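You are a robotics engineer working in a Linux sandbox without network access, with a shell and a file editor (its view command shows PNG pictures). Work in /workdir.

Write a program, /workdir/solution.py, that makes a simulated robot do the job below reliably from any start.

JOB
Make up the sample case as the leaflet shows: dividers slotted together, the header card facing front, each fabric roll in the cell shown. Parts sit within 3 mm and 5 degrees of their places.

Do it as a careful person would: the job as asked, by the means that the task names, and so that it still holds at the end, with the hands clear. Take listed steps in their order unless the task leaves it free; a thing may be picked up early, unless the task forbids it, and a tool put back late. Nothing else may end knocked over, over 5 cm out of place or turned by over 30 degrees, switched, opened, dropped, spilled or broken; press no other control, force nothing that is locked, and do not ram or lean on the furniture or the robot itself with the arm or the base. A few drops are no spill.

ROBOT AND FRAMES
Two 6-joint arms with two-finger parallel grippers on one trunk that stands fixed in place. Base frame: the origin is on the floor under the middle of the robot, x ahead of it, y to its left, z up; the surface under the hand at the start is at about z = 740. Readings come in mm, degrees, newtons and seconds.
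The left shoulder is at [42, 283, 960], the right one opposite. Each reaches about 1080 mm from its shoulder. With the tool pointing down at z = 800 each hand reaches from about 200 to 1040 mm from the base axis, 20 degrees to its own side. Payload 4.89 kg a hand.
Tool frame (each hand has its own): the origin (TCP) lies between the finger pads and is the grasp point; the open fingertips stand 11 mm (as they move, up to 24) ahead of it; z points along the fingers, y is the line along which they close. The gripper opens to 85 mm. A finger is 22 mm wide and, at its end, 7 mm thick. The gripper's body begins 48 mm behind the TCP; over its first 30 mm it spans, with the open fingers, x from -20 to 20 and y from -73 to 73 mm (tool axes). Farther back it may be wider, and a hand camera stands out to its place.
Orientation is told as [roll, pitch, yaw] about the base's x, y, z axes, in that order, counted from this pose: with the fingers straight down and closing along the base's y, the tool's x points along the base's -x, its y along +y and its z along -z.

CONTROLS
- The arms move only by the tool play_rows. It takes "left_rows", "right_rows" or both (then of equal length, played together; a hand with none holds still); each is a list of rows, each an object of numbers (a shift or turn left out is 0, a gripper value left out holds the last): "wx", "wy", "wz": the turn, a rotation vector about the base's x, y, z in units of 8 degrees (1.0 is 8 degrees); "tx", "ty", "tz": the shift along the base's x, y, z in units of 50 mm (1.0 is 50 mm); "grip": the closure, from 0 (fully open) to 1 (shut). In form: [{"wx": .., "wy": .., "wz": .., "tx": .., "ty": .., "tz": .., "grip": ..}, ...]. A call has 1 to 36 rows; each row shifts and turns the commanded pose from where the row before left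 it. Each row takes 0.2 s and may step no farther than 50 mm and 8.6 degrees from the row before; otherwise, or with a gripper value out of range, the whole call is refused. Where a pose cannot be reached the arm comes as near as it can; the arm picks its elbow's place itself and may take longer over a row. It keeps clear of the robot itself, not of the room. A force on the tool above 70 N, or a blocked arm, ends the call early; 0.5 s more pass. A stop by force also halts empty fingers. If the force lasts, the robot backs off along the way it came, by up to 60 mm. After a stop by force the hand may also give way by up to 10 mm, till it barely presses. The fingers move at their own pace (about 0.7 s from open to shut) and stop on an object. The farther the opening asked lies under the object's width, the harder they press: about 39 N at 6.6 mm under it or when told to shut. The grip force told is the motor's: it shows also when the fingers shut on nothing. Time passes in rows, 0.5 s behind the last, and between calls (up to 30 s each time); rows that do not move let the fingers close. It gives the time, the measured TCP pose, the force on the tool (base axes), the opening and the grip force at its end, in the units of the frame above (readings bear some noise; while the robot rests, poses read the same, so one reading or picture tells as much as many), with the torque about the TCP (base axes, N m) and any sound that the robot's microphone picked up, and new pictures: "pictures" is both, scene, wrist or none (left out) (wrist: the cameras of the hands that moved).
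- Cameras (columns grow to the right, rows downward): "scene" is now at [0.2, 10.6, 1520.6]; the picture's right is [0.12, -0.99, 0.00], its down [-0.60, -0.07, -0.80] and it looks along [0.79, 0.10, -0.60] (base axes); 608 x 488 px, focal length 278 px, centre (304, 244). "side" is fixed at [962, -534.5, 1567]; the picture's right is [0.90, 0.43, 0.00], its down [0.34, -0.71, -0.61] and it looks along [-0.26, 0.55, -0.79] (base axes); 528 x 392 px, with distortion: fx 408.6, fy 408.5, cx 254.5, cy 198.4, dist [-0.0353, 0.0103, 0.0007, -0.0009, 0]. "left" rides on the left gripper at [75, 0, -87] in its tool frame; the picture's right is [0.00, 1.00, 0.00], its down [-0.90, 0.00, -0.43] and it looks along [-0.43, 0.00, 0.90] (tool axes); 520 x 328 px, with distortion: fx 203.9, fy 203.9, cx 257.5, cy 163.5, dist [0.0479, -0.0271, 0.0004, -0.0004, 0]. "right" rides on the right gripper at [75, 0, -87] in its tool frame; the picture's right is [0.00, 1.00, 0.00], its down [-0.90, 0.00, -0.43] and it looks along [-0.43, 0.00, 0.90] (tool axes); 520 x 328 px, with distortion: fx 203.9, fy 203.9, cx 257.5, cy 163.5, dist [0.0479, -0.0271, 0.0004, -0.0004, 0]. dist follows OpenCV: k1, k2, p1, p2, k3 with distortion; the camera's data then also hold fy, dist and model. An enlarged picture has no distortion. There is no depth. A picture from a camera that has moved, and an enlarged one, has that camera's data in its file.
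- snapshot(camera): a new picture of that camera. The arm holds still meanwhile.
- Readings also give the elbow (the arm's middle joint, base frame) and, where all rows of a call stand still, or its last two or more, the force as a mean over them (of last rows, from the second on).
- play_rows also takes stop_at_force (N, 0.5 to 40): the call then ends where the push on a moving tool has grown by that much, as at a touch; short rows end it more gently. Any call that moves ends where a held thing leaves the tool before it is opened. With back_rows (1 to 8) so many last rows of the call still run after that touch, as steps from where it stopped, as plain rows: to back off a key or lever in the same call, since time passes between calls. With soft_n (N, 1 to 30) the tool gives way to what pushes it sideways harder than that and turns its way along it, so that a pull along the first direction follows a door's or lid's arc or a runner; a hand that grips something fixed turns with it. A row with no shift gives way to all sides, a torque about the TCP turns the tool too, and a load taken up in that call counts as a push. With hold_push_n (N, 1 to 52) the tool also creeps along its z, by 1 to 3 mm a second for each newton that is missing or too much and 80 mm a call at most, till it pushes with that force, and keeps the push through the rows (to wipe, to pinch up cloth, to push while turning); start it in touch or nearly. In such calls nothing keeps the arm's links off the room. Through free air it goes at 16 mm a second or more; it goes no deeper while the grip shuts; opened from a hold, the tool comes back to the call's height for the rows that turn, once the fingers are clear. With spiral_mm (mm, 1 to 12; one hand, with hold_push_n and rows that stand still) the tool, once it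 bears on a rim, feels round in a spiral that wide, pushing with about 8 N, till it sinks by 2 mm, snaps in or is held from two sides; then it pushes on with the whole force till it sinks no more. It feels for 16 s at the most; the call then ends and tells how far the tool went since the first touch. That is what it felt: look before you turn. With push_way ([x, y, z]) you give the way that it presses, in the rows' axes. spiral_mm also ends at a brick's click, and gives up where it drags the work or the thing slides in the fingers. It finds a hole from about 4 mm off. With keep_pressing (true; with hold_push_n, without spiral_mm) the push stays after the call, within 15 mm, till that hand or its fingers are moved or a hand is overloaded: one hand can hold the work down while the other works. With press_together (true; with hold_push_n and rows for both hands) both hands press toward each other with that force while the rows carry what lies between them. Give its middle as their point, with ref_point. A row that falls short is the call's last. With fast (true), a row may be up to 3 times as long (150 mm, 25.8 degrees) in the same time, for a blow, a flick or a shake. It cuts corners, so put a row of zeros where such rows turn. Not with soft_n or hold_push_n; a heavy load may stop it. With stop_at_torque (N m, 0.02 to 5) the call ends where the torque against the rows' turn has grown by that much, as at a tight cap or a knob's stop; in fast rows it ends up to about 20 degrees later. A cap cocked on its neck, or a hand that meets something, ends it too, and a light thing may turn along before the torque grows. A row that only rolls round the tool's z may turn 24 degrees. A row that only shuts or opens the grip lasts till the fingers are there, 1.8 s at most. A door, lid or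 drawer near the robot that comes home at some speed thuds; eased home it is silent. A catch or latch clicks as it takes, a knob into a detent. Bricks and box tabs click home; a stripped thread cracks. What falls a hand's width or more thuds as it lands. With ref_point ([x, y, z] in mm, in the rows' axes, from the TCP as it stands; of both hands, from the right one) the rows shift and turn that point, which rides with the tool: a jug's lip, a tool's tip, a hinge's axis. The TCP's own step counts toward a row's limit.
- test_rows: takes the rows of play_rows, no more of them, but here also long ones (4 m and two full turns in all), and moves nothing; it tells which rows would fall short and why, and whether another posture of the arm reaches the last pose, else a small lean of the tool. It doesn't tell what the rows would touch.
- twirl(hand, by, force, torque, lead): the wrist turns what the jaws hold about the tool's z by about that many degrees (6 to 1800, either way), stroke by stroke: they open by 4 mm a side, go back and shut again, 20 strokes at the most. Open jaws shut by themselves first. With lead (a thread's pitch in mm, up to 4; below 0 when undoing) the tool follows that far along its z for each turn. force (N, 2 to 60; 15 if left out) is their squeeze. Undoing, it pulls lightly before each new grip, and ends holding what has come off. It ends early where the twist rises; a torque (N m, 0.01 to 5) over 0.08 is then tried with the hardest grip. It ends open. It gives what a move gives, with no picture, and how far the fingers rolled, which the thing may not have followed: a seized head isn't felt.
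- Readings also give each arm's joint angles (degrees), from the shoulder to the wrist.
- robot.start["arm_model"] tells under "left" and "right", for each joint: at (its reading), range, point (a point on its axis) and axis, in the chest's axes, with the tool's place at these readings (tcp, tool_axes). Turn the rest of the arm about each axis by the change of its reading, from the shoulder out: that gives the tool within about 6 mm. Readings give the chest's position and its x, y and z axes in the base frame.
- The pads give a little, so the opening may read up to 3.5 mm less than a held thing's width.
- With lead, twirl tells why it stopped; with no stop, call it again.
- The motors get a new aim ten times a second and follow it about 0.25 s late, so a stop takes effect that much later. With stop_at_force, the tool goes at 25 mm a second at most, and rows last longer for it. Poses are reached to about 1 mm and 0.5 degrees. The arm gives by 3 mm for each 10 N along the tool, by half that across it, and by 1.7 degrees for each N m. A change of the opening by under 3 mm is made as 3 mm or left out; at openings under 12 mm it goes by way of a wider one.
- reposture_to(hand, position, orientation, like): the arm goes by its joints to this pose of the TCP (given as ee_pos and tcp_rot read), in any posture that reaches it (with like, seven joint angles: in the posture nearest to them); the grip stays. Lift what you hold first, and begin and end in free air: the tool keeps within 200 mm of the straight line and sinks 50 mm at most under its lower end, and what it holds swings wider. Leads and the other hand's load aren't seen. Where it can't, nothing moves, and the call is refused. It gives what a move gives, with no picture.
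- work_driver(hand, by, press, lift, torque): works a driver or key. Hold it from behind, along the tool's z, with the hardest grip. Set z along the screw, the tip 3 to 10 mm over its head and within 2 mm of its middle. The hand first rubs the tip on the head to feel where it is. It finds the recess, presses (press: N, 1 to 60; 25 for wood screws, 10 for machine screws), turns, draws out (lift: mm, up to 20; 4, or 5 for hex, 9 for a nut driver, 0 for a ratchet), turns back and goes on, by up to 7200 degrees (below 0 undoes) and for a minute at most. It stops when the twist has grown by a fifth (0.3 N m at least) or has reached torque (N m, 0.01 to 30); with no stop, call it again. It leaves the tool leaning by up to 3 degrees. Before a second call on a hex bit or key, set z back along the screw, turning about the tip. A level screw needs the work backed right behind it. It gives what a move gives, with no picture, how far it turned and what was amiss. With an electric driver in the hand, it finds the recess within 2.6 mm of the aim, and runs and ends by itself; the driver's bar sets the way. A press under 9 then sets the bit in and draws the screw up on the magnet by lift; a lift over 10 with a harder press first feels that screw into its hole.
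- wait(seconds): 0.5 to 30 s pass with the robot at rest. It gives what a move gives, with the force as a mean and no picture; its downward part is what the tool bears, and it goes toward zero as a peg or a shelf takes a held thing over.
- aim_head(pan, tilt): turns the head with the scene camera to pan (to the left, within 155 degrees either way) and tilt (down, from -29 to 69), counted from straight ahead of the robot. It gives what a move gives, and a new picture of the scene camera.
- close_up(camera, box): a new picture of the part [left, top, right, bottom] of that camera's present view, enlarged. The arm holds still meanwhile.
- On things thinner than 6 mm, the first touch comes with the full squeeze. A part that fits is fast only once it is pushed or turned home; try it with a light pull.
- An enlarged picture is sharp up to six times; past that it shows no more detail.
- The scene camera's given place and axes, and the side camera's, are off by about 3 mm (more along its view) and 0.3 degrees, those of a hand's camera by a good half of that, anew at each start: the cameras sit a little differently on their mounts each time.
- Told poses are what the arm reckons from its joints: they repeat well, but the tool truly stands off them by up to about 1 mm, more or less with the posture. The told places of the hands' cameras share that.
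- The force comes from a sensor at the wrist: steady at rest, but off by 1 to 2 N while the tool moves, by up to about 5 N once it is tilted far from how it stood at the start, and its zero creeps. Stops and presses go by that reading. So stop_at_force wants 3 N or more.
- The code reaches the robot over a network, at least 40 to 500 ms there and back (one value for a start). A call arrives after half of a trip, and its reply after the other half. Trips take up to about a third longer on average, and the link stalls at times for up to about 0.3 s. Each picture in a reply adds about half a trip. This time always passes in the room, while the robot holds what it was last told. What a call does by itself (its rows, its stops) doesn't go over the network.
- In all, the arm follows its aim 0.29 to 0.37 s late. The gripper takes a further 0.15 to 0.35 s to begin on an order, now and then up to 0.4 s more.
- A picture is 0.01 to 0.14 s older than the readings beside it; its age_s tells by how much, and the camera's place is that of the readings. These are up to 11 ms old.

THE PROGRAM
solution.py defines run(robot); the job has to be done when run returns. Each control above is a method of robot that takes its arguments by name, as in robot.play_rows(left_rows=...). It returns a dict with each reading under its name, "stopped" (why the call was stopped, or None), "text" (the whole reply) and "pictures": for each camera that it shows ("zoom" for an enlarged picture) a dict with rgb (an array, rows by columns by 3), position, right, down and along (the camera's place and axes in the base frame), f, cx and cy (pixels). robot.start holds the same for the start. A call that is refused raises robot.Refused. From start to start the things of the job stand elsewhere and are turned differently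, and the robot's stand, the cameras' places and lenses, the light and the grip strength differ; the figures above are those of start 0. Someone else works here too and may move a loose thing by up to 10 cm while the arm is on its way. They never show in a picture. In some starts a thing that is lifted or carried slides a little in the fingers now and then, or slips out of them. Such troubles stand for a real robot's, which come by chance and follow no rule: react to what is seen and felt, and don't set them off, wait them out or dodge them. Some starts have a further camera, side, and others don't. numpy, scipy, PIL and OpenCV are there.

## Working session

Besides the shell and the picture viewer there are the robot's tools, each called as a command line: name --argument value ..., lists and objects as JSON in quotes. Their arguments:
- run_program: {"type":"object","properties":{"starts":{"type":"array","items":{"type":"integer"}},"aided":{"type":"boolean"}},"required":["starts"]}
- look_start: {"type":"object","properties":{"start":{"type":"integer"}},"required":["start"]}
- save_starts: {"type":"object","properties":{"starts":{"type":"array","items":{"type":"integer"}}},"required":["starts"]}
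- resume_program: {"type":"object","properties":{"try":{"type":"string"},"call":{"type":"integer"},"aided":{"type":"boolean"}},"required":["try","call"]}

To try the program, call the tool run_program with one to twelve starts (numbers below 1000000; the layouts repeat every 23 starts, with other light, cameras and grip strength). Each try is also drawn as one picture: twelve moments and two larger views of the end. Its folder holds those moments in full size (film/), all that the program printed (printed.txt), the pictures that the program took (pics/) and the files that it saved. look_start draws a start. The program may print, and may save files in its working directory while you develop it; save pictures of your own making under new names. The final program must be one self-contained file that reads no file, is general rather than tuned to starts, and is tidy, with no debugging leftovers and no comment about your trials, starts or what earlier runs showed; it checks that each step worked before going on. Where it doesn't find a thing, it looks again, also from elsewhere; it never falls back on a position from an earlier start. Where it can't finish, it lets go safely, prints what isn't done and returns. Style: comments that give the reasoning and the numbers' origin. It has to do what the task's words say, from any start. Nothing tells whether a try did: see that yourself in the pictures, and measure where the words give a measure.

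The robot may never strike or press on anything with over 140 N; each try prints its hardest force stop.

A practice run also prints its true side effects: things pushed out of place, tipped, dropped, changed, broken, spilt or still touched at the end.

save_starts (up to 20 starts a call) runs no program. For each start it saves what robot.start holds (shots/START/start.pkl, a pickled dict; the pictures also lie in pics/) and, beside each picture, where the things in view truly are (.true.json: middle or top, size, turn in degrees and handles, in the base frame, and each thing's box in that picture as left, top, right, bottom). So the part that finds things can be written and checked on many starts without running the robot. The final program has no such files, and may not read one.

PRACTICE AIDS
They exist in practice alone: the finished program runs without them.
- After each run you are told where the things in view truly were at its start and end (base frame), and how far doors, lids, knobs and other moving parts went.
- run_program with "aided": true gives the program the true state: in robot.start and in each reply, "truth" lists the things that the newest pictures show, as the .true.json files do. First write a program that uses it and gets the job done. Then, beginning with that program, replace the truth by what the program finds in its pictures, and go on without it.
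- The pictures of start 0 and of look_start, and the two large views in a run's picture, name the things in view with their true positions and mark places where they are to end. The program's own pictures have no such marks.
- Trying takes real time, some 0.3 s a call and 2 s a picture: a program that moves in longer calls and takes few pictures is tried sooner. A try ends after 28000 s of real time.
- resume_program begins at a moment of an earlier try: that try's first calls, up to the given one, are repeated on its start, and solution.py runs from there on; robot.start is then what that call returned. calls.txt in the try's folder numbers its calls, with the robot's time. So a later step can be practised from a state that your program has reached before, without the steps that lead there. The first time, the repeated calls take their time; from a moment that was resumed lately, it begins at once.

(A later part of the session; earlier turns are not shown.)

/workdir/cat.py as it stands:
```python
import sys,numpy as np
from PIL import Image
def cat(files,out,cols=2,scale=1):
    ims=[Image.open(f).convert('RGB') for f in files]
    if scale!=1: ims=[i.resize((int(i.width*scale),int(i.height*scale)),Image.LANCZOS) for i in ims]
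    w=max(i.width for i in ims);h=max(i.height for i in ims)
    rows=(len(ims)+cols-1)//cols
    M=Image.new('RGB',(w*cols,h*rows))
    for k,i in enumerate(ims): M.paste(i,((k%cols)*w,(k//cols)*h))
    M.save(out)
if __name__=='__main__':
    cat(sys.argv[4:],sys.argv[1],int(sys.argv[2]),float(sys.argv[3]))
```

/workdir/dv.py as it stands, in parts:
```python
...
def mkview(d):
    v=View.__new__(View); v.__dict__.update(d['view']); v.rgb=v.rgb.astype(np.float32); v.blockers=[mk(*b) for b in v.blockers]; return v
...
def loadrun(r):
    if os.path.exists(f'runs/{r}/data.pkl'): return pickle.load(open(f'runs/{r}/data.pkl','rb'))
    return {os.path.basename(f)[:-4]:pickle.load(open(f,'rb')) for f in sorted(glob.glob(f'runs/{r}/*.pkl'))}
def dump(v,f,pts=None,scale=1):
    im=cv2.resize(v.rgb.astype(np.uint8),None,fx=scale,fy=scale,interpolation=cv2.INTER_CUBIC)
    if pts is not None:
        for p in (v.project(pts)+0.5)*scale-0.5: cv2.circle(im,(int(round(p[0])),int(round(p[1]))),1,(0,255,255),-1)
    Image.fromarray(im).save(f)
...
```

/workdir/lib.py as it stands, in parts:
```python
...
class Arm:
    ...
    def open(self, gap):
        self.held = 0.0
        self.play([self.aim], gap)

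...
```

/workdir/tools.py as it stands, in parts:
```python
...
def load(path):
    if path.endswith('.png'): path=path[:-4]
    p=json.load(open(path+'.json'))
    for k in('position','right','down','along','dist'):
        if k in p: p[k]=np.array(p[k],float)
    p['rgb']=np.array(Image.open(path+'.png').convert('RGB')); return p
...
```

```bash
cd /workdir; cat src/30_case.py src/35_block.py src/40_rolls.py src/45_leaflet.py; cat x_dbg.py x_sab.py dv.py ed.py
```

```text
# ---------------------------------------------------------------- the case

def case_edges():
    """The edges of the rim's and the lip's upper faces."""
    line, e = Edges.line, Edges()
    front, half = -CASE_X, MOUTH / 2
    e += line((front, 3 - CASE_Y, RIM), (front, CASE_Y - 3, RIM), (1, 0, 0))
    e += line((SLOT_FRONT, 3 - SLOT_Y, RIM), (SLOT_FRONT, SLOT_Y - 3, RIM), (-1, 0, 0))
    e += line((CASE_X, 3 - CASE_Y, LIP), (CASE_X, CASE_Y - 3, LIP), (-1, 0, 0))
    for side in (1, -1):
        e += line((front + 3, side * CASE_Y, RIM), (SLOT_FRONT - 3, side * CASE_Y, RIM), (0, -side, 0))
        stops = (INNER_BACK + half,) + LONG_X + (INNER_FRONT - half,)
        for a, b in zip(stops, stops[1:]):
            e += line((a - half - 2, side * INNER_Y, RIM), (b + half + 2, side * INNER_Y, RIM), (0, side, 0))
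        wall = INNER_BACK if side > 0 else INNER_FRONT
        stops = (INNER_Y + half,) + CROSS_Y + (-INNER_Y - half,)
        for a, b in zip(stops, stops[1:]):
            e += line((wall, a - half - 2, RIM), (wall, b + half + 2, RIM), (side, 0, 0))
        for k, flank in itertools.product((0, 1), (1, -1)):
            x, y = LONG_X[k] + flank * half, CROSS_Y[k] + flank * half
            e += line((x, side * (INNER_Y + 1), RIM), (x, side * (INNER_Y + 4), RIM), (flank, 0, 0), 1.5)
            e += line((wall + side, y, RIM), (wall + 4 * side, y, RIM), (0, flank, 0), 1.5)
    return e


CASE_EDGES = case_edges()
ALL_ROUND = np.arange(-180.0, 180.0, 3.0)


def woodiness(rgb):
    """Whether a colour is a brown: clearly more red than green than blue."""
    r, g, b = np.moveaxis(np.log(rgb + 10), -1, 0)
    return (r - b > 0.3) & (r - g > 0.1) & (g > b)


def case_boxes(pose):
    return [Box.at(pose, (-CASE_X, -CASE_Y, TABLE), (CASE_X, CASE_Y, RIM)),
            Box.at(pose, (SLOT_BACK, -CASE_Y, TABLE), (CASE_X, CASE_Y, LIP))]


def fit_case(view, guess, reaches=(4.0, 2.5, 1.5, 1.2), more=Edges(), height=2.0):
    """`more` are the edges of what is already in it, and `height` is how far the
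    camera may be mistaken about its own height."""
    fit = Fit(view, (CASE_EDGES + more).at, np.append(guess[:3], 0.0), (20.0, 20.0, 10.0, height), reaches)
    rim = CASE_EDGES.at(fit.value)[fit.seen[:len(CASE_EDGES)]]
    fit.wood = woodiness(view.colours(rim.points + 2 * rim.inward)).mean() if len(rim) else 0.0
    return fit


def find_case(view, middle, half, yaws=ALL_ROUND):
    """The best fit of the case near `middle`.  Its rim is nearly square, so the
    likeliest place is fitted in every quarter turn that `yaws` allows; the lip
    then tells them apart, as only one outline covers all the wood and no mat."""
    fits = [fit_case(view, pose) for pose in search(view, CASE_EDGES, np.array(middle[:2]), half, yaws)]
    best = max(fits, key=lambda fit: fit.good.sum() * fit.wood)
    rim_middle, fits = placed(best.value, (CELL_X[1], 0, 0)), [best]
    for yaw in best.value[2] + np.array([90.0, 180.0, -90.0]):
        if np.abs(wrap(yaw - yaws)).min() < 5:
            fits.append(fit_case(view, np.append((rim_middle - CELL_X[1] * way(yaw))[:2], wrap(yaw))))
    wood = np.where(woodiness(view.rgb), 1.0, -1.0)
    cover = np.array([wood[view.silhouette(case_boxes(fit.value))].sum() for fit in fits])
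    # Two per cent of the outline weigh as much as a tenth of the edges.
    pixels = (2 * CASE_X / view.mm_per_pixel(rim_middle + RIM * UP)) ** 2
    return fits[int(np.argmax(5 * cover / pixels + [fit.support for fit in fits]))]


# ---------------------------------------------------------------- the block

def top_edges(kind, x, z):
    """Both long edges of a flat part's top, which lies along y."""
    end = SIZE[kind][0] / 2 - 4
    # A long divider's top is cut by the slots for the cross dividers.
    runs = [(-end, -30), (-21, 21), (30, end)] if kind == 'long' else [(-end, end)]
    return sum((Edges.line((x + side * THICK / 2, a, z), (x + side * THICK / 2, b, z), (-side, 0, 0))
                for a, b in runs for side in (1, -1)), Edges())


def held_part(view, kind, top, yaw):
    """Where a flat part really is whose top's middle should be at `top`, seen
    edge on from beyond the fingers: that middle, and the part's yaw."""
    half, out = SIZE[kind][0] / 2, -way(yaw)
    # Its near end is where the bright strip of its top stops.
    along = half + np.arange(-14.0, 14.0, 0.1)
    strip = top + along[:, None, None] * out + np.outer((-0.7, 0.0, 0.7), np.cross(UP, out))
    drop = -ndimage.gaussian_filter1d(view.colours(strip)[..., 0].mean(1), 4.0, order=1, mode='nearest')
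    top = top + (along[np.argmax(drop)] - half) * out
    edges = top_edges(kind, 0.0, 0.0)
    edges = edges[edges.points[:, 1] > 24]
    fit = Fit(view, lambda v: edges.moved(top + v[0] * way(yaw + 90), turn('z', yaw + 90 + v[1])),
              (0.0, 0.0), (1.5, 0.3), (2.0, 1.0))
    if drop.max() < 1.5 or fit.support < 0.5:
        raise Trouble(f'the held {kind} part does not show')
    return top + fit.value[0] * way(yaw + 90), yaw + fit.value[1]


def racked_top(slot):
    """Where the middle of a part's top lies in the block's frame."""
    kind, x = RACKED[slot]
    return np.array([x + (CARD_LEAN if kind == 'card' else 0.0), 0.0, SLOT_FLOOR + SIZE[kind][1]])


def block_edges(slots):
    """The tops of the parts that are still in the block, and the block's own."""
    e = sum((top_edges(RACKED[slot][0], *racked_top(slot)[[0, 2]]) for slot in slots), Edges())
    for side in (1, -1):
        e += Edges.line((side * BLOCK_X, 3 - BLOCK_Y, BLOCK_TOP), (side * BLOCK_X, BLOCK_Y - 3, BLOCK_TOP),
                        (-side, 0, 0))
        e += Edges.line((3 - BLOCK_X, side * BLOCK_Y, BLOCK_TOP), (BLOCK_X - 3, side * BLOCK_Y, BLOCK_TOP),
                        (0, -side, 0))
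    return e


def racked_box(pose, slot):
    top, half = racked_top(slot), SIZE[RACKED[slot][0]][0] / 2
    return Box.at(pose, (top[0] - THICK / 2, -half, SLOT_FLOOR), (RACKED[slot][1] + THICK / 2, half, top[2]))


def block_boxes(pose, slots):
    return ([Box.at(pose, (-BLOCK_X, -BLOCK_Y, TABLE), (BLOCK_X, BLOCK_Y, BLOCK_TOP))]
            + [racked_box(pose, slot) for slot in slots])


def find_block(view, slots, middle, half, yaws=np.arange(-180.0, 180.0, 2.0)):
    """The best fit of the block near `middle`.  The rows of parts also match
    one slot along or the other way round; the colours settle that, as the long
    dividers are brown and the cross dividers and the card white."""
    edges, fits = block_edges(slots), []
    for pose in search(view, edges, np.array(middle[:2]), half, yaws, step=1.5, count=6):
        all_edges = edges.at(pose)
        hidden = np.any([racked_box(pose, slot).hides(view.eye, all_edges.points + 2 * UP, 0.0)
                         for slot in slots] + [np.zeros(len(edges), bool)], 0)
        fit = Fit(view, edges[~hidden].at, pose, (10.0, 10.0, 5.0), (3.0, 2.0))
        agree = [1.0]
        for slot in slots:
            tops = placed(fit.value, racked_top(slot) + np.outer(np.linspace(-55, 55, 12), (0, 1, 0)))
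            tops = tops[view.shows(tops)]
            if len(tops):
                agree.append(np.mean(woodiness(view.colours(tops)) == (RACKED[slot][0] == 'long')))
        fit.agree = np.mean(agree)
        fits.append(fit)
    return max(fits, key=lambda fit: fit.good.sum() * fit.agree ** 2)



def part_shows(view, block, slot):
    """Whether a flat part stands in this slot: its ends overhang the block, and
    so show bright against the mat.  The card may lean by 12 mm either way."""
    kind, x = RACKED[slot]
    half, play = SIZE[kind][0] / 2, 12.0 if kind == 'card' else 2.0
    across, along = np.meshgrid(np.arange(-play, play + 0.1, 0.5), np.arange(3.0 - half, half - 2), indexing='ij')
    points = placed(block, np.dstack([x + across, along, 0 * along + racked_top(slot)[2]]))
    behind = view.silhouette([Box.at(block, (-BLOCK_X - 9, -BLOCK_Y - 3, TABLE), (BLOCK_X + 9, BLOCK_Y + 3, BLOCK_TOP))])
    seen = view.shows(points) & (view.pixels(view.project(points), behind.astype(np.float32)) == 0)
    beside = [view.colours(points + side * 4.0 * way(block[2]))[..., 0] for side in (1, -1)]
    brighter = view.colours(points)[..., 0] > 1.3 * np.minimum(*beside)
    return ((brighter & seen).sum(1) / np.maximum(seen.sum(1), 6)).max() > 0.7


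# ---------------------------------------------------------------- the rolls

def disc(radius, step):
    ticks = np.arange(-radius, radius + step / 2, step)
    xy = np.stack(np.meshgrid(ticks, ticks), -1).reshape(-1, 2)
    return xy[np.linalg.norm(xy, axis=1) <= radius]


def arc(z, degrees, radius=ROLL_R):
    """A level arc round the z axis; its inward side is the middle."""
    a = np.radians(np.asarray(degrees, float))
    out = np.stack([np.cos(a), np.sin(a), 0 * a], -1)
    return Edges(radius * out + z * UP, np.cross(UP, out), -out)


def colour_step(profiles):
    """How fast the colour changes along each profile, whichever way."""
    change = np.gradient(profiles, axis=1) / (profiles.mean((1, 2), keepdims=True) + 30)
    return np.linalg.norm(change - 0.5 * change.mean(-1, keepdims=True), axis=-1)


def ring_score(image, seen, radius):
    """How clearly a circle of this radius (in pixels) shows round each pixel."""
    image = cv2.GaussianBlur(np.log(image + 20), (0, 0), 1.0)
    image = image - 0.4 * image.mean(-1, keepdims=True)
    gx, gy = (cv2.Sobel(image, cv2.CV_32F, *d) / 8 for d in ((1, 0), (0, 1)))
    # With the angle doubled, an edge counts the same whichever side is brighter.
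    level = (gx * gx + gy * gy).sum(-1) + 0.02 ** 2
    twice = [(gx * gx - gy * gy).sum(-1) / level * seen, 2 * (gx * gy).sum(-1) / level * seen]
    ring = arc(0.0, np.arange(0.0, 360.0, 3.0), radius).points[:, :2]
    angle = 2 * np.arctan2(ring[:, 1], ring[:, 0])
    return sum(correlate(t, stamp(ring, w / len(ring))) for t, w in zip(twice, (np.cos(angle), np.sin(angle))))


def spot_rolls(view, middle, half, foot=TABLE):
    """Rolls near `middle` that may stand at the height `foot`, as a circle of their
    size shows where their tops would be; each with how clearly it shows."""
    plan = Plan(middle, half + ROLL_R + 6, 1.25)
    score = ring_score(*plan.draw(view, foot + ROLL_H), ROLL_R / plan.step)
    score[np.abs(plan.xy - middle[:2]).max(-1) > half] = -1
    return [(Roll.standing(plan.xy[i, j], foot), float(score[i, j])) for i, j in plan.peaks(score, 24, 24.0)]


def top_colour(view, roll):
    """A standing roll's colour, or black if its top is hidden."""
    points = roll.top + disc(ROLL_R - 5, 2.5) @ np.eye(3)[:2]
    seen = view.shows(points)
    return view.balanced(np.median(view.colours(points[seen]), 0)) if seen.mean() > 0.4 else np.zeros(3)


def roll_edges(roll, eye, top_shows):
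    """The edges of a roll that show from `eye`: the two sides, and the near halves
    of the band's edges and of both ends' rims, or all of the top's."""
    aside = roll.split(eye - roll.top)[1]
    half = np.degrees(np.arccos(ROLL_R / max(np.linalg.norm(aside), ROLL_R + 1)))
    near = np.linspace(-0.8, 0.8, 13) * half
    e = arc(-0.5, np.arange(0.0, 360.0, 10.0) if top_shows else near)     # the ends are rounded by 0.5 mm
    for depth, radius in ((BAND[0], BAND_R), (BAND[1], BAND_R), (ROLL_H - 0.5, ROLL_R)):
        e += arc(-depth, near, radius)
    for side in (1, -1):
        out = way(side * half)
        e += Edges.line((ROLL_R + 0.3) * out - 3 * UP, (ROLL_R + 0.3) * out - (ROLL_H - 3) * UP, -out)
    return e.moved(roll.top, np.column_stack([unit(aside), np.cross(roll.axis, unit(aside)), roll.axis]))


def fit_roll(view, guess, height=0.5, tilt=0.1, reaches=(4.0, 2.5, 1.5, 1.0)):
    """The roll as the picture shows it, and the support for that.  `height` and
    `tilt` are how far the guess may be wrong in these."""
    toward = unit(view.eye - guess.top)
    axis = guess.axis * np.sign(guess.axis @ toward)
    across = np.linalg.svd(axis[None])[2][1:]

    def roll(value):
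        return Roll(guess.middle + value[:3], unit(axis + np.radians(value[3:]) @ across))

    fit = Fit(view, lambda value: roll_edges(roll(value), view.eye, axis @ toward > 0.12), np.zeros(5),
              (8.0, 8.0, height, tilt, tilt), reaches, response=colour_step)
    return roll(fit.value), fit.good.sum() / max(fit.seen.sum(), 30)


def pattern_score(view, maps, middles, axis):
    """How well a roll with this axis matches the picture at each of `middles`: its
    fabric on the side and the end that face the camera, a paler band round its
    waist, and no such fabric just past its outline."""
    toward = unit(view.eye - middles[0])
    axis = axis * np.sign(axis @ toward)
    near = unit(toward - axis * (toward @ axis) + 1e-6)
    across = np.cross(axis, near)
    lengthwise = np.cross(across, toward)
    girth = arc(0.0, (-55, -28, 0, 28, 55)).points[:, :2] @ (near, across)
    rings = np.vstack([girth + s * axis for s in (-4, 4, -14, 14, -28, 22, 30)])      # the first two on the band
    end = ROLL_H / 2 * axis + arc(0.0, np.arange(0, 360, 20), 14.0).points[:, :2] @ (near, across)
    extent = ROLL_H / 2 * abs(axis @ lengthwise) + ROLL_R * abs(near @ lengthwise) + 5
    past = [s * axis + side * (ROLL_R + 5) * across for s in (-28, -14, 14, 28) for side in (1, -1)]
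    past += [side * extent * lengthwise + s * across for s in (-8, 8) for side in (1, -1)]
    values = view.pixels(view.project(middles[:, None] + np.vstack([rings, end, past])), maps)
    light = np.digitize(np.append(np.tile(girth[:, 2] / ROLL_R, 5), [axis[2]] * len(end)), (0.3, 0.75))
    fabric = values[:, 10 + np.arange(len(light)), light].mean(1)
    paler = np.clip((values[:, :10, 3] - values[:, 10:20, 3]) / 0.35, 0, 1).mean(1)
    return fabric * (1 + paler) - 0.5 * values[:, -len(past):, :3].max(-1).mean(1)


def find_fallen_roll(view, colour, middle, half, case):
    """Like fit_roll, for a roll of this colour that lies, leans or stands anyhow within
    `half` of `middle`.  Patches of its colour outside the view's blockers give lines
    of sight, along which it is tried at every tilt."""
    image = view.balanced(cv2.GaussianBlur(view.rgb, (0, 0), float(1.5 / view.mm_per_pixel(middle))))
    # How like the fabric each pixel is in the light that a side, a slope and a top get; and how pale it is.
    maps = [np.exp(-(tint_distance(image, light * colour) / 0.17) ** 2
                   - (np.log(image.sum(-1) / (light * colour.sum()) + 0.01) / 0.35) ** 2)
            for light in (0.52, 0.76, 1.0)]
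    maps = np.dstack(maps + [np.log(image.min(-1) + 12)]).astype(np.float32)
    plan = Plan(middle, half, 4.0)
    ground = plan.at(TABLE + 50)
    free = view.pixels(view.project(ground), maps * ~view.silhouette(view.blockers)[..., None])
    fabric, paper = (ndimage.gaussian_filter(1.0 * m * view.shows(ground), 3.5)
                     for m in (free[..., 2], free[..., 3] > np.log(165)))
    axes = [turn('z', yaw) @ turn('y', tilt) @ UP for tilt, step in ((0, 360), (25, 45), (48, 30), (70, 20), (90, 20))
            for yaw in range(0, 180 if tilt == 90 else 360, step)]
    guesses = []
    for i, j in plan.peaks(fabric * np.sqrt(paper + 0.02), 6, 50.0):
        toward = unit(view.eye - ground[i, j])
        line = ground[i, j] + np.outer(np.array([-25.0, 0.0, 30.0]) / toward[2], toward)
        middles = (line[:, None] + disc(30.0, 5.0) @ np.linalg.svd(toward[None])[2][1:]).reshape(-1, 3)
        for axis in axes:
            score = pattern_score(view, maps, middles, axis)
            guesses.append((score.max(), Roll(middles[score.argmax()], axis)))
    view.blockers = view.blockers + case_boxes(case)
    fits = [(*fit_roll(view, roll, 25.0, 20.0, (8.0, 6.0, 4.0, 2.5, 1.5, 1.0)), score)
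            for score, roll in sorted(guesses, key=lambda guess: -guess[0])[:8]]
    # Of a roll that stands in a cell, little but the top shows.
    fits += [(*fit_roll(view, roll), 1.0) for roll, score in spot_rolls(view, case, CASE_Y, FLOOR)
             if score > 0.6 and tint_distance(top_colour(view, roll), colour) < 0.17]
    say('fallen', [(np.round(f[0].middle), round(f[1], 2), round(f[2], 2)) for f in fits[:2] + fits[8:]])
    return max(fits, key=lambda fit: fit[1] + 0.5 * fit[2])[:2]


# ---------------------------------------------------------------- the leaflet and the table

def on_sheet(right, up):
    """Points of the leaflet, from the middle of its foot, in its own frame."""
    right, up = np.broadcast_arrays(np.asarray(right, float), np.asarray(up, float))
    return np.stack([up * np.sin(np.radians(SHEET_LEAN)), -right,
                     TABLE + 2 + up * np.cos(np.radians(SHEET_LEAN))], -1)


def leaflet_box(pose):
    return Box((0, -SHEET[0] / 2, 0), (20, SHEET[0] / 2, SHEET[1]), (pose[0], pose[1], TABLE),
               turn('z', pose[2]) @ turn('y', SHEET_LEAN))


def find_leaflet(view, middle, half):
    """The leaflet's pose, from the three by three discs of its plan, and how
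    clearly they show."""
    discs = on_sheet(*DISCS.T)
    radius = DISC_R / view.mm_per_pixel(np.append(middle[:2], discs[4, 2]))
    rings = np.max([ring_score(view.rgb, 1.0, radius * k) for k in (0.88, 1.0, 1.12)], 0)
    plan = Plan(middle, half, 3.0)
    ground = plan.at(0.0)
    best = (-1.0, None)
    for yaw in np.arange(-32.0, 33.0, 4.0):
        offsets = placed((0, 0, yaw), discs - discs[4] * (1, 1, 0))
        score = np.mean([view.pixels(view.project(ground + offset), rings) for offset in offsets], 0)
        i, j = np.unravel_index(np.argmax(score), score.shape)
        if score[i, j] > best[0]:
            best = float(score[i, j]), np.append(plan.xy[i, j] - placed((0, 0, yaw), discs[4])[:2], yaw)
    return best[1], best[0]


def disc_colours(view, pose):
    """The colour of each of the plan's discs, or None where it is hidden."""
    colours = []
    for middle in DISCS:
        points = placed(pose, on_sheet(*(middle + disc(DISC_R - 4, 2.0)).T))
        seen = view.shows(points, margin=4.0)
        colours.append(view.balanced(np.median(view.colours(points[seen]), 0)) if seen.mean() > 0.25 else None)
    return colours


def find_table_edge(view):
    """The x of the table's front edge at its farthest from the robot.  The edge
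    is where the grey mat gives way to a wooden rim, in a straight line."""
    plan = Plan((600.0, 0.0), 300.0, 2.0)
    image, seen = plan.draw(view, TABLE)
    warmth = np.log(image[..., 0] + 10) - np.log(image[..., 2] + 10)
    step = np.clip(np.roll(warmth, 2, 1) - np.roll(warmth, -2, 1), -0.3, 0.3) * seen
    rows, columns = np.indices(step.shape)
    lines = [(step[rows, np.clip(columns + np.round(k * (rows - len(rows) / 2)).astype(int), 2, len(rows) - 3)]
              .mean(0), k) for k in np.arange(-0.1, 0.101, 0.005)]
    profile, k = max(lines, key=lambda line: line[0].max())
    return float(plan.xy[0, np.argmax(profile), 0] + 300 * abs(k))


import pickle
np.set_printoptions(suppress=True, linewidth=200, precision=2)
LOG = []
def say(*a):
    line = ' '.join(str(np.round(x, 2) if isinstance(x, (float, np.floating)) else x) for x in a)
    LOG.append(line)
    with open('log.txt', 'a') as f: f.write(line + '\n')
DATA = {}
def keep(name, view, arm, **more):
    while name in DATA: name += "'"
    DATA[name] = dict(view=view.__dict__ | dict(blockers=[(type(b).__name__, b.__dict__) for b in view.blockers], rgb=view.rgb.astype(np.uint8)), pose=arm.pose.copy(), gap=arm.gap, mount=arm.mount, **more)
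    pickle.dump(DATA[name], open(name + '.pkl', 'wb'))
def summary(job):
    for l in LOG:
        if any(k in l for k in ('TROU', 'DROP', 'BLOCKED', 'PRESSED', 'OFF', 'ASIDE', 'INSPECT', 'SABOT')): print(l[:170].replace('\n', ' '))

# practice only: lets things go at random moments of a carry
import random
KINDS, CHANCE = ('roll',), 0.35
_play, _close = Arm.play, Arm.close
RND = random.Random()
def _c(self, thing, width, opening):
    _close(self, thing, width, opening)
    kind = 'roll' if width == 40 else 'part' if width == 3 else 'wall'
    self.fuse = RND.randrange(*((3, 13) if kind == 'roll' else (3, 14))) if kind in KINDS and RND.random() < CHANCE and SAB[0] < 3 else None
SAB = [0]
def _p(self, poses, gap=None, **options):
    fuse = getattr(self, 'fuse', None)
    if fuse is None or not self.held or gap is not None: return _play(self, poses, gap, **options)
    if fuse >= len(poses):
        self.fuse -= len(poses)
        return _play(self, poses, gap, **options)
    self.fuse = None; SAB[0] += 1
    rows = []
    for i, pose in enumerate(poses[:fuse + 3]):
        spin = Rotation.from_matrix(tool_axes(pose) @ tool_axes(self.aim).T).as_rotvec(degrees=True)
        row = dict(zip(('tx', 'ty', 'tz', 'wx', 'wy', 'wz'), [*(pose - self.aim)[:3] / 50, *spin / 8]))
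        if i >= fuse: row['grip'] = 1 - (self.held + 14) / 85
        rows.append({a: float(b) for a, b in row.items()}); self.aim = pose
    reply = self.robot.play_rows(**{self.side + '_rows': rows}); self.read(reply)
    if reply['stopped']: self.aim = self.pose.copy()
    self.read(self.robot.wait(seconds=0.8)); self.held = 0.0
    say('SABOTAGE', self.side, self.pose)
    raise Trouble('let go')
Arm.play, Arm.close = _p, _c
from lib import *
import pickle,glob,os
from PIL import Image
np.set_printoptions(suppress=True,linewidth=200,precision=2)
def mkview(d):
    v=View.__new__(View); v.__dict__.update(d['view']); v.rgb=v.rgb.astype(np.float32); v.blockers=[mk(*b) for b in v.blockers]; return v
def mk(n,d):
    c=dict(Box=Box,Roll=Roll)[n]; o=c.__new__(c); o.__dict__.update(d); return o
def loadrun(r):
    if os.path.exists(f'runs/{r}/data.pkl'): return pickle.load(open(f'runs/{r}/data.pkl','rb'))
    return {os.path.basename(f)[:-4]:pickle.load(open(f,'rb')) for f in sorted(glob.glob(f'runs/{r}/*.pkl'))}
def dump(v,f,pts=None,scale=1):
    im=cv2.resize(v.rgb.astype(np.uint8),None,fx=scale,fy=scale,interpolation=cv2.INTER_CUBIC)
    if pts is not None:
        for p in (v.project(pts)+0.5)*scale-0.5: cv2.circle(im,(int(round(p[0])),int(round(p[1]))),1,(0,255,255),-1)
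    Image.fromarray(im).save(f)
import json
def loadpic(f):
    d=json.load(open(f.replace('.png','.json'))); d['rgb']=np.array(Image.open(f).convert('RGB')); return d
def sub(p,*pairs):
    p='/workdir/src/'+p if not p.startswith('/') else p
    s=open(p).read()
    for a,b in zip(pairs[::2],pairs[1::2]):
        assert s.count(a)==1,(p,a,s.count(a))
        s=s.replace(a,b)
    open(p,'w').write(s)
def cut(p,a,b,new):
    p='/workdir/src/'+p if not p.startswith('/') else p
    s=open(p).read(); i=s.index(a); j=s.index(b,i) if b else len(s)
    open(p,'w').write(s[:i]+new+s[j:])
```

```bash
cd /workdir; ls runs | tail -20; grep -n -i -E "cross|TROUB" runs/017_start54/log.txt | cut -c1-220 | head -70
```

```text
014_start60
014_start64
014_start68
014_start69
015_start46
015_start47
015_start48
015_start49
015_start50
015_start51
016_start46
016_start47
016_start48
016_start49
017_start48
017_start50
017_start51
017_start52
017_start53
017_start54
35:held cross [-0.1  -0.79  0.  ] 0.17
37:cross inserted [-0.23  0.21 -0.  ] [-1.6 -1.   5.1]
39:seated cross [0.14 1.46] 1.0 56 [0.17 0.26]
42:held cross [-0.2  -0.54  0.  ] 0.09
44:cross BLOCKED [-0.95 -0.68 22.49] [-4.23 -0.29  4.6 ] [0.01 0.06 0.07] 31.32
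46:cross BLOCKED [-0.78  0.21 22.39] [ 1.39 -0.2   3.8 ] [ 0.05 -0.19  0.02] 33.48
48:cross BLOCKED [-1.69  0.18 22.39] [ 2.1  -0.05  4.7 ] [ 0.03 -0.17  0.03] 15.23
50:cross BLOCKED [-2.99  0.17 22.29] [ 2.56 -0.59  4.1 ] [ 0.01 -0.28  0.04] 38.63
52:cross BLOCKED [-4.34 -0.43 22.29] [ 2.46 -0.58  4.1 ] [-0.1  -0.19  0.04] 18.19
54:cross BLOCKED [-5.44 -0.45 22.49] [1.45 0.6  3.9 ] [-0.07 -0.24  0.  ] 42.61
56:cross BLOCKED [-6.62 -0.06 21.99] [2.32 0.23 4.3 ] [ 0.06 -0.06 -0.07] -10.99
58:cross BLOCKED [-7.58 -0.89 22.09] [-2.06 -0.75  3.6 ] [-0.1  -0.13  0.01] 64.42
61:cross BLOCKED [1.93 0.62 4.14] [4.58 3.69 3.  ] [ 0.18 -0.12 -0.06] -33.54
63:cross inserted [2.15 0.33 0.44] [-1.5  2.7  6.3]
64:TROUBLE the cross part does not go in
70:held cross [ 2.5  -0.76  0.  ] -0.04
72:cross BLOCKED [-0.51 -0.74 21.07] [-4.24 -0.39  3.9 ] [-0.06 -0.01  0.05] 53.6
74:cross BLOCKED [-0.27 -0.16 21.17] [ 1.28 -0.3   3.5 ] [ 0.05 -0.15  0.  ] 26.44
76:cross BLOCKED [-1.07 -0.2  21.07] [1.92 0.16 4.1 ] [-0.03 -0.09  0.06] -0.91
78:cross BLOCKED [-1.37 -0.18 21.07] [-1.89 -1.16  3.8 ] [-0.05 -0.21  0.01] 78.42
80:cross BLOCKED [-1.36  0.02 20.97] [ 2.09 -0.26  3.8 ] [-0.02 -0.01  0.  ] -24.13
82:cross BLOCKED [-1.96  0.06 21.27] [-0.16  0.51  4.8 ] [-0.02  0.05  0.  ] -9.07
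84:cross BLOCKED [-1.22  0.51 21.37] [-0.69  0.15  4.9 ] [-0.01  0.01  0.04] 4.58
86:cross BLOCKED [-0.89 -0.42 21.47] [-0.73  0.96  4.3 ] [ 0.02  0.03 -0.06] 1.55
89:cross BLOCKED [ 0.84 -0.04  5.74] [2.22 3.13 7.6 ] [0.03 0.11 0.01] -28.79
91:cross BLOCKED [ 2.64 -0.03  3.54] [2.28 2.14 6.9 ] [0.11 0.22 0.02] -47.25
93:cross inserted [ 2.69 -0.93  0.44] [-3.6  3.   7.6]
94:TROUBLE the cross part does not go in
100:held cross [ 3.1  -1.02  0.  ] 0.01
102:cross BLOCKED [-0.48 -0.16 21.02] [-4.52 -0.06  5.5 ] [-0.07  0.06  0.02] 29.39
104:cross BLOCKED [-0.77 -0.14 20.92] [-0.69  0.15  4.6 ] [-0.   -0.01  0.  ] 9.37
106:cross BLOCKED [-2.3  -0.42 20.62] [-0.59  0.15  4.1 ] [0.04 0.05 0.01] -4.5
108:cross BLOCKED [-1.58 -0.18 20.62] [-0.68 -1.05  4.3 ] [-0.01  0.03  0.  ] 0.48
110:cross BLOCKED [-3.67  0.08 20.32] [-0.48 -1.07  4.  ] [-0.06  0.1   0.09] -17.98
112:cross BLOCKED [-2.28 -0.13 20.52] [-0.42 -0.27  4.5 ] [-0.01  0.07  0.02] -11.35
114:cross BLOCKED [-0.91  0.77 20.92] [-0.21 -1.49  4.3 ] [-0.18  0.13  0.04] -28.81
116:cross BLOCKED [ 0.44 -1.34 20.92] [-2.13 -0.34  4.6 ] [-0.07  0.07  0.04] 8.08
119:cross BLOCKED [ 1.08 -0.81  5.54] [2.12 1.51 6.1 ] [ 0.03  0.15 -0.07] -41.61
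121:cross BLOCKED [2.   0.74 3.14] [1.79 0.19 6.3 ] [-0.05  0.28 -0.05] -57.71
123:cross inserted [ 2.7  -1.12  0.84] [-2.5  2.5  6.6]
124:TROUBLE the cross part does not go in
130:held cross [10.3  -0.78  0.  ] -0.07
132:cross BLOCKED [-0.36 -0.44 20.34] [ 0.2  -1.12  4.6 ] [-0.03  0.17 -0.01] -39.7
134:cross BLOCKED [ 1.35 -0.39 20.34] [-0.62 -0.25  4.3 ] [0.01 0.08 0.02] -11.58
136:cross BLOCKED [ 2.66 -0.3  20.44] [-0.8  -1.14  3.8 ] [-0.03  0.07  0.04] -9.15
138:cross BLOCKED [ 4.54 -0.56 20.34] [ 3.43 -2.1   3.7 ] [-0.04  0.09  0.09] -69.92
140:cross BLOCKED [ 5.18 -0.21 20.24] [-0.1   1.11  3.6 ] [0.01 0.1  0.1 ] -26.28
142:cross BLOCKED [ 6.36 -0.42 20.04] [0.14 0.49 4.6 ] [-0.05  0.12  0.02] -28.6
144:cross BLOCKED [ 8.13  0.23 20.04] [ 0.43 -3.15  6.  ] [-0.09  0.06  0.09] -13.04
146:cross BLOCKED [10.66 -0.59 20.74] [ 2.47 -0.51  4.3 ] [ 0.11  0.04 -0.02] -36.9
149:cross BLOCKED [ 2.24 -0.49  5.34] [2.67 0.81 5.8 ] [-0.01  0.1  -0.04] -39.25
151:cross inserted [2.91 0.24 0.34] [-0.5  3.9  5.8]
152:TROUBLE the cross part does not go in
```

```bash
cd /workdir; grep -n -A12 SHORT runs/017_start52/log.txt | cut -c1-400 | head -70; python3 - <<'E'
import pickle
d=pickle.load(open('shots/0/start.pkl','rb'))
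import pprint; pprint.pprint(d['arm_model'],width=200)
print(d.keys())
E
```

```text
146:SHORT right [802.9 -74.6 883.6  -2.2 -15.2 117.3] [799.   -76.53 871.37   0.   -15.78 116.64] .9]
147-right_ee_pos: [802.9, -74.6, 883.6]
148-right_tcp_rot: [-2.2, -15.2, 117.3]
149-right_ft_force: [5.0, 3.7, 22.8]
150-right_wrist_torque: [0.28, -0.65, 0.01]
151-right_finger_gap: 56.8
152-right_grip_force: 8.0
153-right_joint angles: [11.0, 50.5, 0.0, 55.7, 104.0, 74.8, -106.3]
154-right_elbow: [380.9, -350.9, 1230.2]
155-right joints allow a turn about the tool's z of: [280.0, -60.0]
156-chest position: [-0.3, 0.3, 959.8]
157-chest axes: [[1.0, 0.0, 0.0005], [0.0, 1.0, -0.0002], [-0.0005, 0.0002, 1.0]]
158-head pan, tilt: [0.1, 42.0]
--
160:SHORT right [ 427.1 -520.7 1048.6    1.6    0.     0.1] [ 430. -520. 1060.    0.    0.    0.] .9, 1361.9]
161-right_ee_pos: [427.1, -520.7, 1048.6]
162-right_tcp_rot: [1.6, 0.0, 0.1]
163-right_ft_force: [-0.1, 0.3, 0.2]
164-right_wrist_torque: [-0.04, 0.02, -0.01]
165-right_finger_gap: 52.8
166-right_grip_force: 0.1
167-right_joint angles: [-36.8, -17.3, 0.0, 118.1, 99.8, 88.7, -37.0]
168-right_elbow: [-37.0, -337.9, 1366.1]
169-right joints allow a turn about the tool's z of: [210.0, -130.0]
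170-chest position: [0.1, 0.2, 959.8]
171-chest axes: [[1.0, -0.0001, 0.0], [0.0001, 1.0, 0.0], [0.0, 0.0, 1.0]]
172-head pan, tilt: [0.1, 42.0]
--
183:SHORT left [795.1 -66.7 884.9  -1.8  16.6 116.4] [793.25 -65.85 870.3    0.    15.52 116.83] 6.1, 1216.0]
184-right_ee_pos: [428.5, -519.9, 1059.4]
185-right_tcp_rot: [0.6, 0.0, 0.1]
186-right_ft_force: [0.3, 0.0, -0.7]
187-right_wrist_torque: [-0.01, 0.06, -0.02]
188-right_finger_gap: 85.2
189-right_grip_force: 0.1
190-right_joint angles: [-36.0, -17.5, 0.0, 116.8, 98.9, 89.5, -36.1]
191-right_elbow: [-39.1, -339.0, 1365.0]
192-left joints allow a turn about the tool's z of: [310.0, -30.0]
193-chest position: [-0.7, 0.0, 959.8]
194-chest axes: [[1.0, 0.0, 0.0007], [0.0, 1.0, 0.0], [-0.0007, 0.0, 1.0]]
195-head pan, tilt: [0.1, 42.0]
--
197:SHORT left [ 429.4  479.4 1046.9    1.4   -0.3   -0.1] [ 430.  480. 1060.    0.    0.    0.] ight_ee_pos: [429.2, -519.8, 1059.1]
198-right_tcp_rot: [0.6, 0.0, 0.1]
199-right_ft_force: [0.1, 0.1, -0.8]
200-right_wrist_torque: [-0.02, 0.06, 0.0]
201-right_finger_gap: 85.2
202-right_grip_force: 0.1
203-right_joint angles: [-36.0, -17.5, 0.0, 116.8, 98.9, 89.5, -36.1]
204-right_elbow: [-39.1, -339.0, 1365.0]
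205-left joints allow a turn about the tool's z of: [140.0, -200.0]
206-chest position: [-0.2, -0.1, 959.8]
207-chest axes: [[1.0, 0.0001, 0.0001], [-0.0001, 1.0, 0.0001], [-0.0001, -0.0001, 1.0]]
208-head pan, tilt: [0.1, 42.0]
209-TROUBLE the left hand did not get there: it fell short
{'left': {'at': [7.52, 18.11, 0.0, 85.6, 103.73, 89.94, 7.47],
          'axis': [[0.0, 0.0, -1.0], [0.1309, 0.9914, 0.0], [0.0, 0.0, 0.0], [0.1309, 0.9914, 0.0], [-0.1309, -0.9914, 0.0], [0.9914, -0.1309, 0.0003], [-0.0001, 0.001, 1.0]],
          'point': [[60.0, 420.0, 0.0], [41.9, 283.2, 0.0], [41.9, 283.2, 0.0], [190.1, 395.8, 403.9], [567.6, 345.9, 311.0], [551.0, 220.0, 311.0], [650.2, 206.8, 211.1]],
          'range': [[-170.0, 170.0], [-95.0, 112.0], [0.0, 0.0], [2.0, 164.0], [-66.0, 273.0], [-170.0, 170.0], [-175.0, 175.0]],
          'slides': [False, False, False, False, False, False, False],
          'tcp': [650.2, 206.6, 69.0],
          'tool_axes': [[-1.0, 0.001, -0.0001], [0.001, 1.0, -0.001], [0.0001, -0.001, -1.0]]},
 'right': {'at': [-7.74, 13.96, 0.0, 95.42, 109.33, 90.0, -7.81],
           'axis': [[0.0, 0.0, 1.0], [0.1347, 0.9909, 0.0], [0.0, 0.0, 0.0], [0.1347, 0.9909, 0.0], [-0.1347, -0.9909, 0.0], [-0.9909, 0.1347, 0.001], [-0.001, 0.0002, -1.0]],
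           'point': [[60.0, -420.0, 0.0], [78.6, -283.3, 0.0], [78.6, -283.3, 0.0], [162.5, -426.9, 412.5], [528.9, -476.7, 282.4], [546.0, -350.8, 282.4], [645.0, -364.3, 182.3]],
           'range': [[-170.0, 170.0], [-95.0, 112.0], [0.0, 0.0], [2.0, 164.0], [-66.0, 273.0], [-170.0, 170.0], [-175.0, 175.0]],
           'slides': [False, False, False, False, False, False, False],
           'tcp': [644.9, -364.3, 40.2],
           'tool_axes': [[-1.0, -0.0011, 0.001], [-0.0011, 1.0, 0.0002], [-0.001, 0.0002, -1.0]]}}
dict_keys(['stopped', 'text', 't', 'left_ee_pos', 'left_tcp_rot', 'left_ft_force', 'left_wrist_torque', 'left_finger_gap', 'left_grip_force', 'left_joint angles', 'left_elbow', 'right_ee_pos', 'right_tcp_rot', 'right_ft_force', 'right_wrist_torque', 'right_finger_gap', 'right_grip_force', 'right_joint angles', 'right_elbow', 'chest position', 'chest axes', 'head pan, tilt', 'pictures', 'arm_model'])
```

```bash
cd /workdir; sed -n 118,146p runs/017_start52/log.txt | cut -c1-250; sed -n 173,183p runs/017_start52/log.txt | cut -c1-250; ls runs/017_start52 runs/017_start52/film | head -80
```

```text
set 6 [1.2  0.11] 0.87 0.05
plan 2 -99.0
plan 5 6.57
roll 5 right [  0.   -28.     7.04] fit [-0.89  1.51 -0.72] 0.93
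held [-0.22 -0.32  1.94] 0.65 0.87
see_case [744.81 -57.11  26.19   0.34] [-0.34 -0.33 -0.13] support 0.96 323
inserted [-0.36  0.01  0.83  0.2   0.   -0.29] [ 0.7 -1.   1.9]
see_case [744.57 -57.07  26.19   0.41] [-0.24  0.04 -0.  ] support 0.9 288
set 5 [0.39 0.4 ] 0.9 0.03
plan 2 -99.0
plan 7 6.57
roll 7 right [  0.   -28.     4.96] fit [-0.35 -0.24 -0.61] 0.9
held [-0.71 -0.13  1.14] 1.1 0.92
see_case [744.67 -56.96  26.21   0.29] [0.1  0.12 0.02] support 0.88 240
inserted [ 0.25  0.47  0.67 -0.1   0.    0.29] [ 0.2 -1.   4.2]
see_case [744.66 -56.93  26.16   0.28] [-0.    0.03 -0.06] support 0.88 250
set 7 [1.49 0.06] 0.89 0.01
plan 2 -99.0
plan 8 6.57
roll 8 right [  0.   -28.    15.63] fit [-0.35  0.04 -0.82] 0.89
held [-0.01  0.02  1.82] 0.72 0.91
see_case [744.5  -56.96  26.17   0.21] [-0.17 -0.03  0.01] support 0.85 200
inserted [ 0.01 -0.16  0.67  0.2  -0.1  -0.27] [ 0.8 -0.6  2.3]
see_case [744.52 -57.17  26.15   0.25] [ 0.03 -0.21 -0.02] support 0.81 166
set 8 [ 0.9 -0.1] 0.92 0.05
plan 2 -99.0
ASIDE 3 -0.52 right [803.16 -74.22 848.15   0.   -15.78 116.64] 45.0
roll 3 right [  0.   -15.78 116.64] fit [-4.16 -2.31  1.21] 0.83
SHORT right [802.9 -74.6 883.6  -2.2 -15.2 117.3] [799.   -76.53 871.37   0.   -15.78 116.64] .9]
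TROUBLE the right hand did not get there: it fell short
leaflet [1021.66   46.51    4.  ] 0.91 edge 613.44 case [744.12 -58.48  25.76  -0.92] 0.64 0.78
spots [0.94, 0.93, 0.92, 0.89, 0.89, 0.88, 0.88, 0.85, 0.61, 0.6, 0.57, 0.56]
fallen [(array([865., -84., 756.]), np.float64(0.13), np.float32(0.72)), (array([829., -84., 787.]), np.float64(0.98), np.float32(0.69))]
rough 3 [828.79 -83.79 787.34] 31.01 0.98
fallen [(array([801., -79., 808.]), np.float64(0.9), np.float32(0.78)), (array([801., -79., 808.]), np.float64(0.9), np.float32(0.73))]
INSPECT 3 [801.5  -78.81 807.64] 29.52 0.9
plan 2 -99.0
ASIDE 3 -0.47 left [794.9  -65.78 847.59   0.    15.52 116.83] 14.0
roll 3 left [  0.    15.52 116.83] fit [-1.65 -0.07  0.71] 0.77
SHORT left [795.1 -66.7 884.9  -1.8  16.6 116.4] [793.25 -65.85 870.3    0.    15.52 116.83] 6.1, 1216.0]
runs/017_start52:
calls.txt
film
film.png
held0.pkl
held1.pkl
held2.pkl
held3.pkl
held4.pkl
inspect'''.pkl
inspect''.pkl
inspect'.pkl
inspect.pkl
log.txt
lost'''.pkl
lost''.pkl
lost'.pkl
lost.pkl
pick0'.pkl
pick0.pkl
pick1.pkl
pick3'''.pkl
pick3''.pkl
pick3'.pkl
pick3.pkl
pick4.pkl
pick5.pkl
pick6.pkl
pick7.pkl
pick8.pkl
pics
printed.txt
rack0.pkl
rack1.pkl
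rack2.pkl
rack3'.pkl
rack3.pkl
rack4'.pkl
rack4.pkl
rheld0.pkl
rheld1.pkl
rheld4.pkl
rheld5.pkl
rheld6.pkl
rheld7.pkl
rheld8.pkl
seated1.pkl
seated2.pkl
seated3.pkl
seated4.pkl
seated5.pkl
solution.py

runs/017_start52/film:
00_0s.png
01_18s.png
02_60s.png
03_84s.png
04_108s.png
05_138s.png
06_195s.png
07_244s.png
08_304s.png
09_379s.png
10_524s.png
11_604s.png
```

```bash
cd /workdir; python3 - <<'E'
from dv import *
D=loadrun('017_start52')
ims=[]
for i,k in enumerate(['inspect',"inspect'","inspect''","pick3"]):
    v=mkview(D[k]); dump(v,f'v/i{i}.png')
E
python3 cat.py v/a.png 2 1.3 v/i0.png v/i1.png v/i2.png v/i3.png; grep -n -E "SABOT|INSPECT" runs/017_start52/log.txt
```

```text
63:SABOTAGE right [ 801.  -178.3  904.7   -0.2  -28.1   30.8]
69:INSPECT 0 [ 839.58 -266.86  771.55] 0.15 0.95
86:SABOTAGE right [ 867.3 -161.6  902.7   -0.2  -28.2   25.7]
92:INSPECT 3 [ 923.48 -197.19  771.94] 0.08 0.91
95:SABOTAGE right [741.4 -50.  909.4   0.3 -28.   58.4]
102:INSPECT 3 [801.58 -78.66 808.18] 29.22 0.94
179:INSPECT 3 [801.5  -78.81 807.64] 29.52 0.9
```

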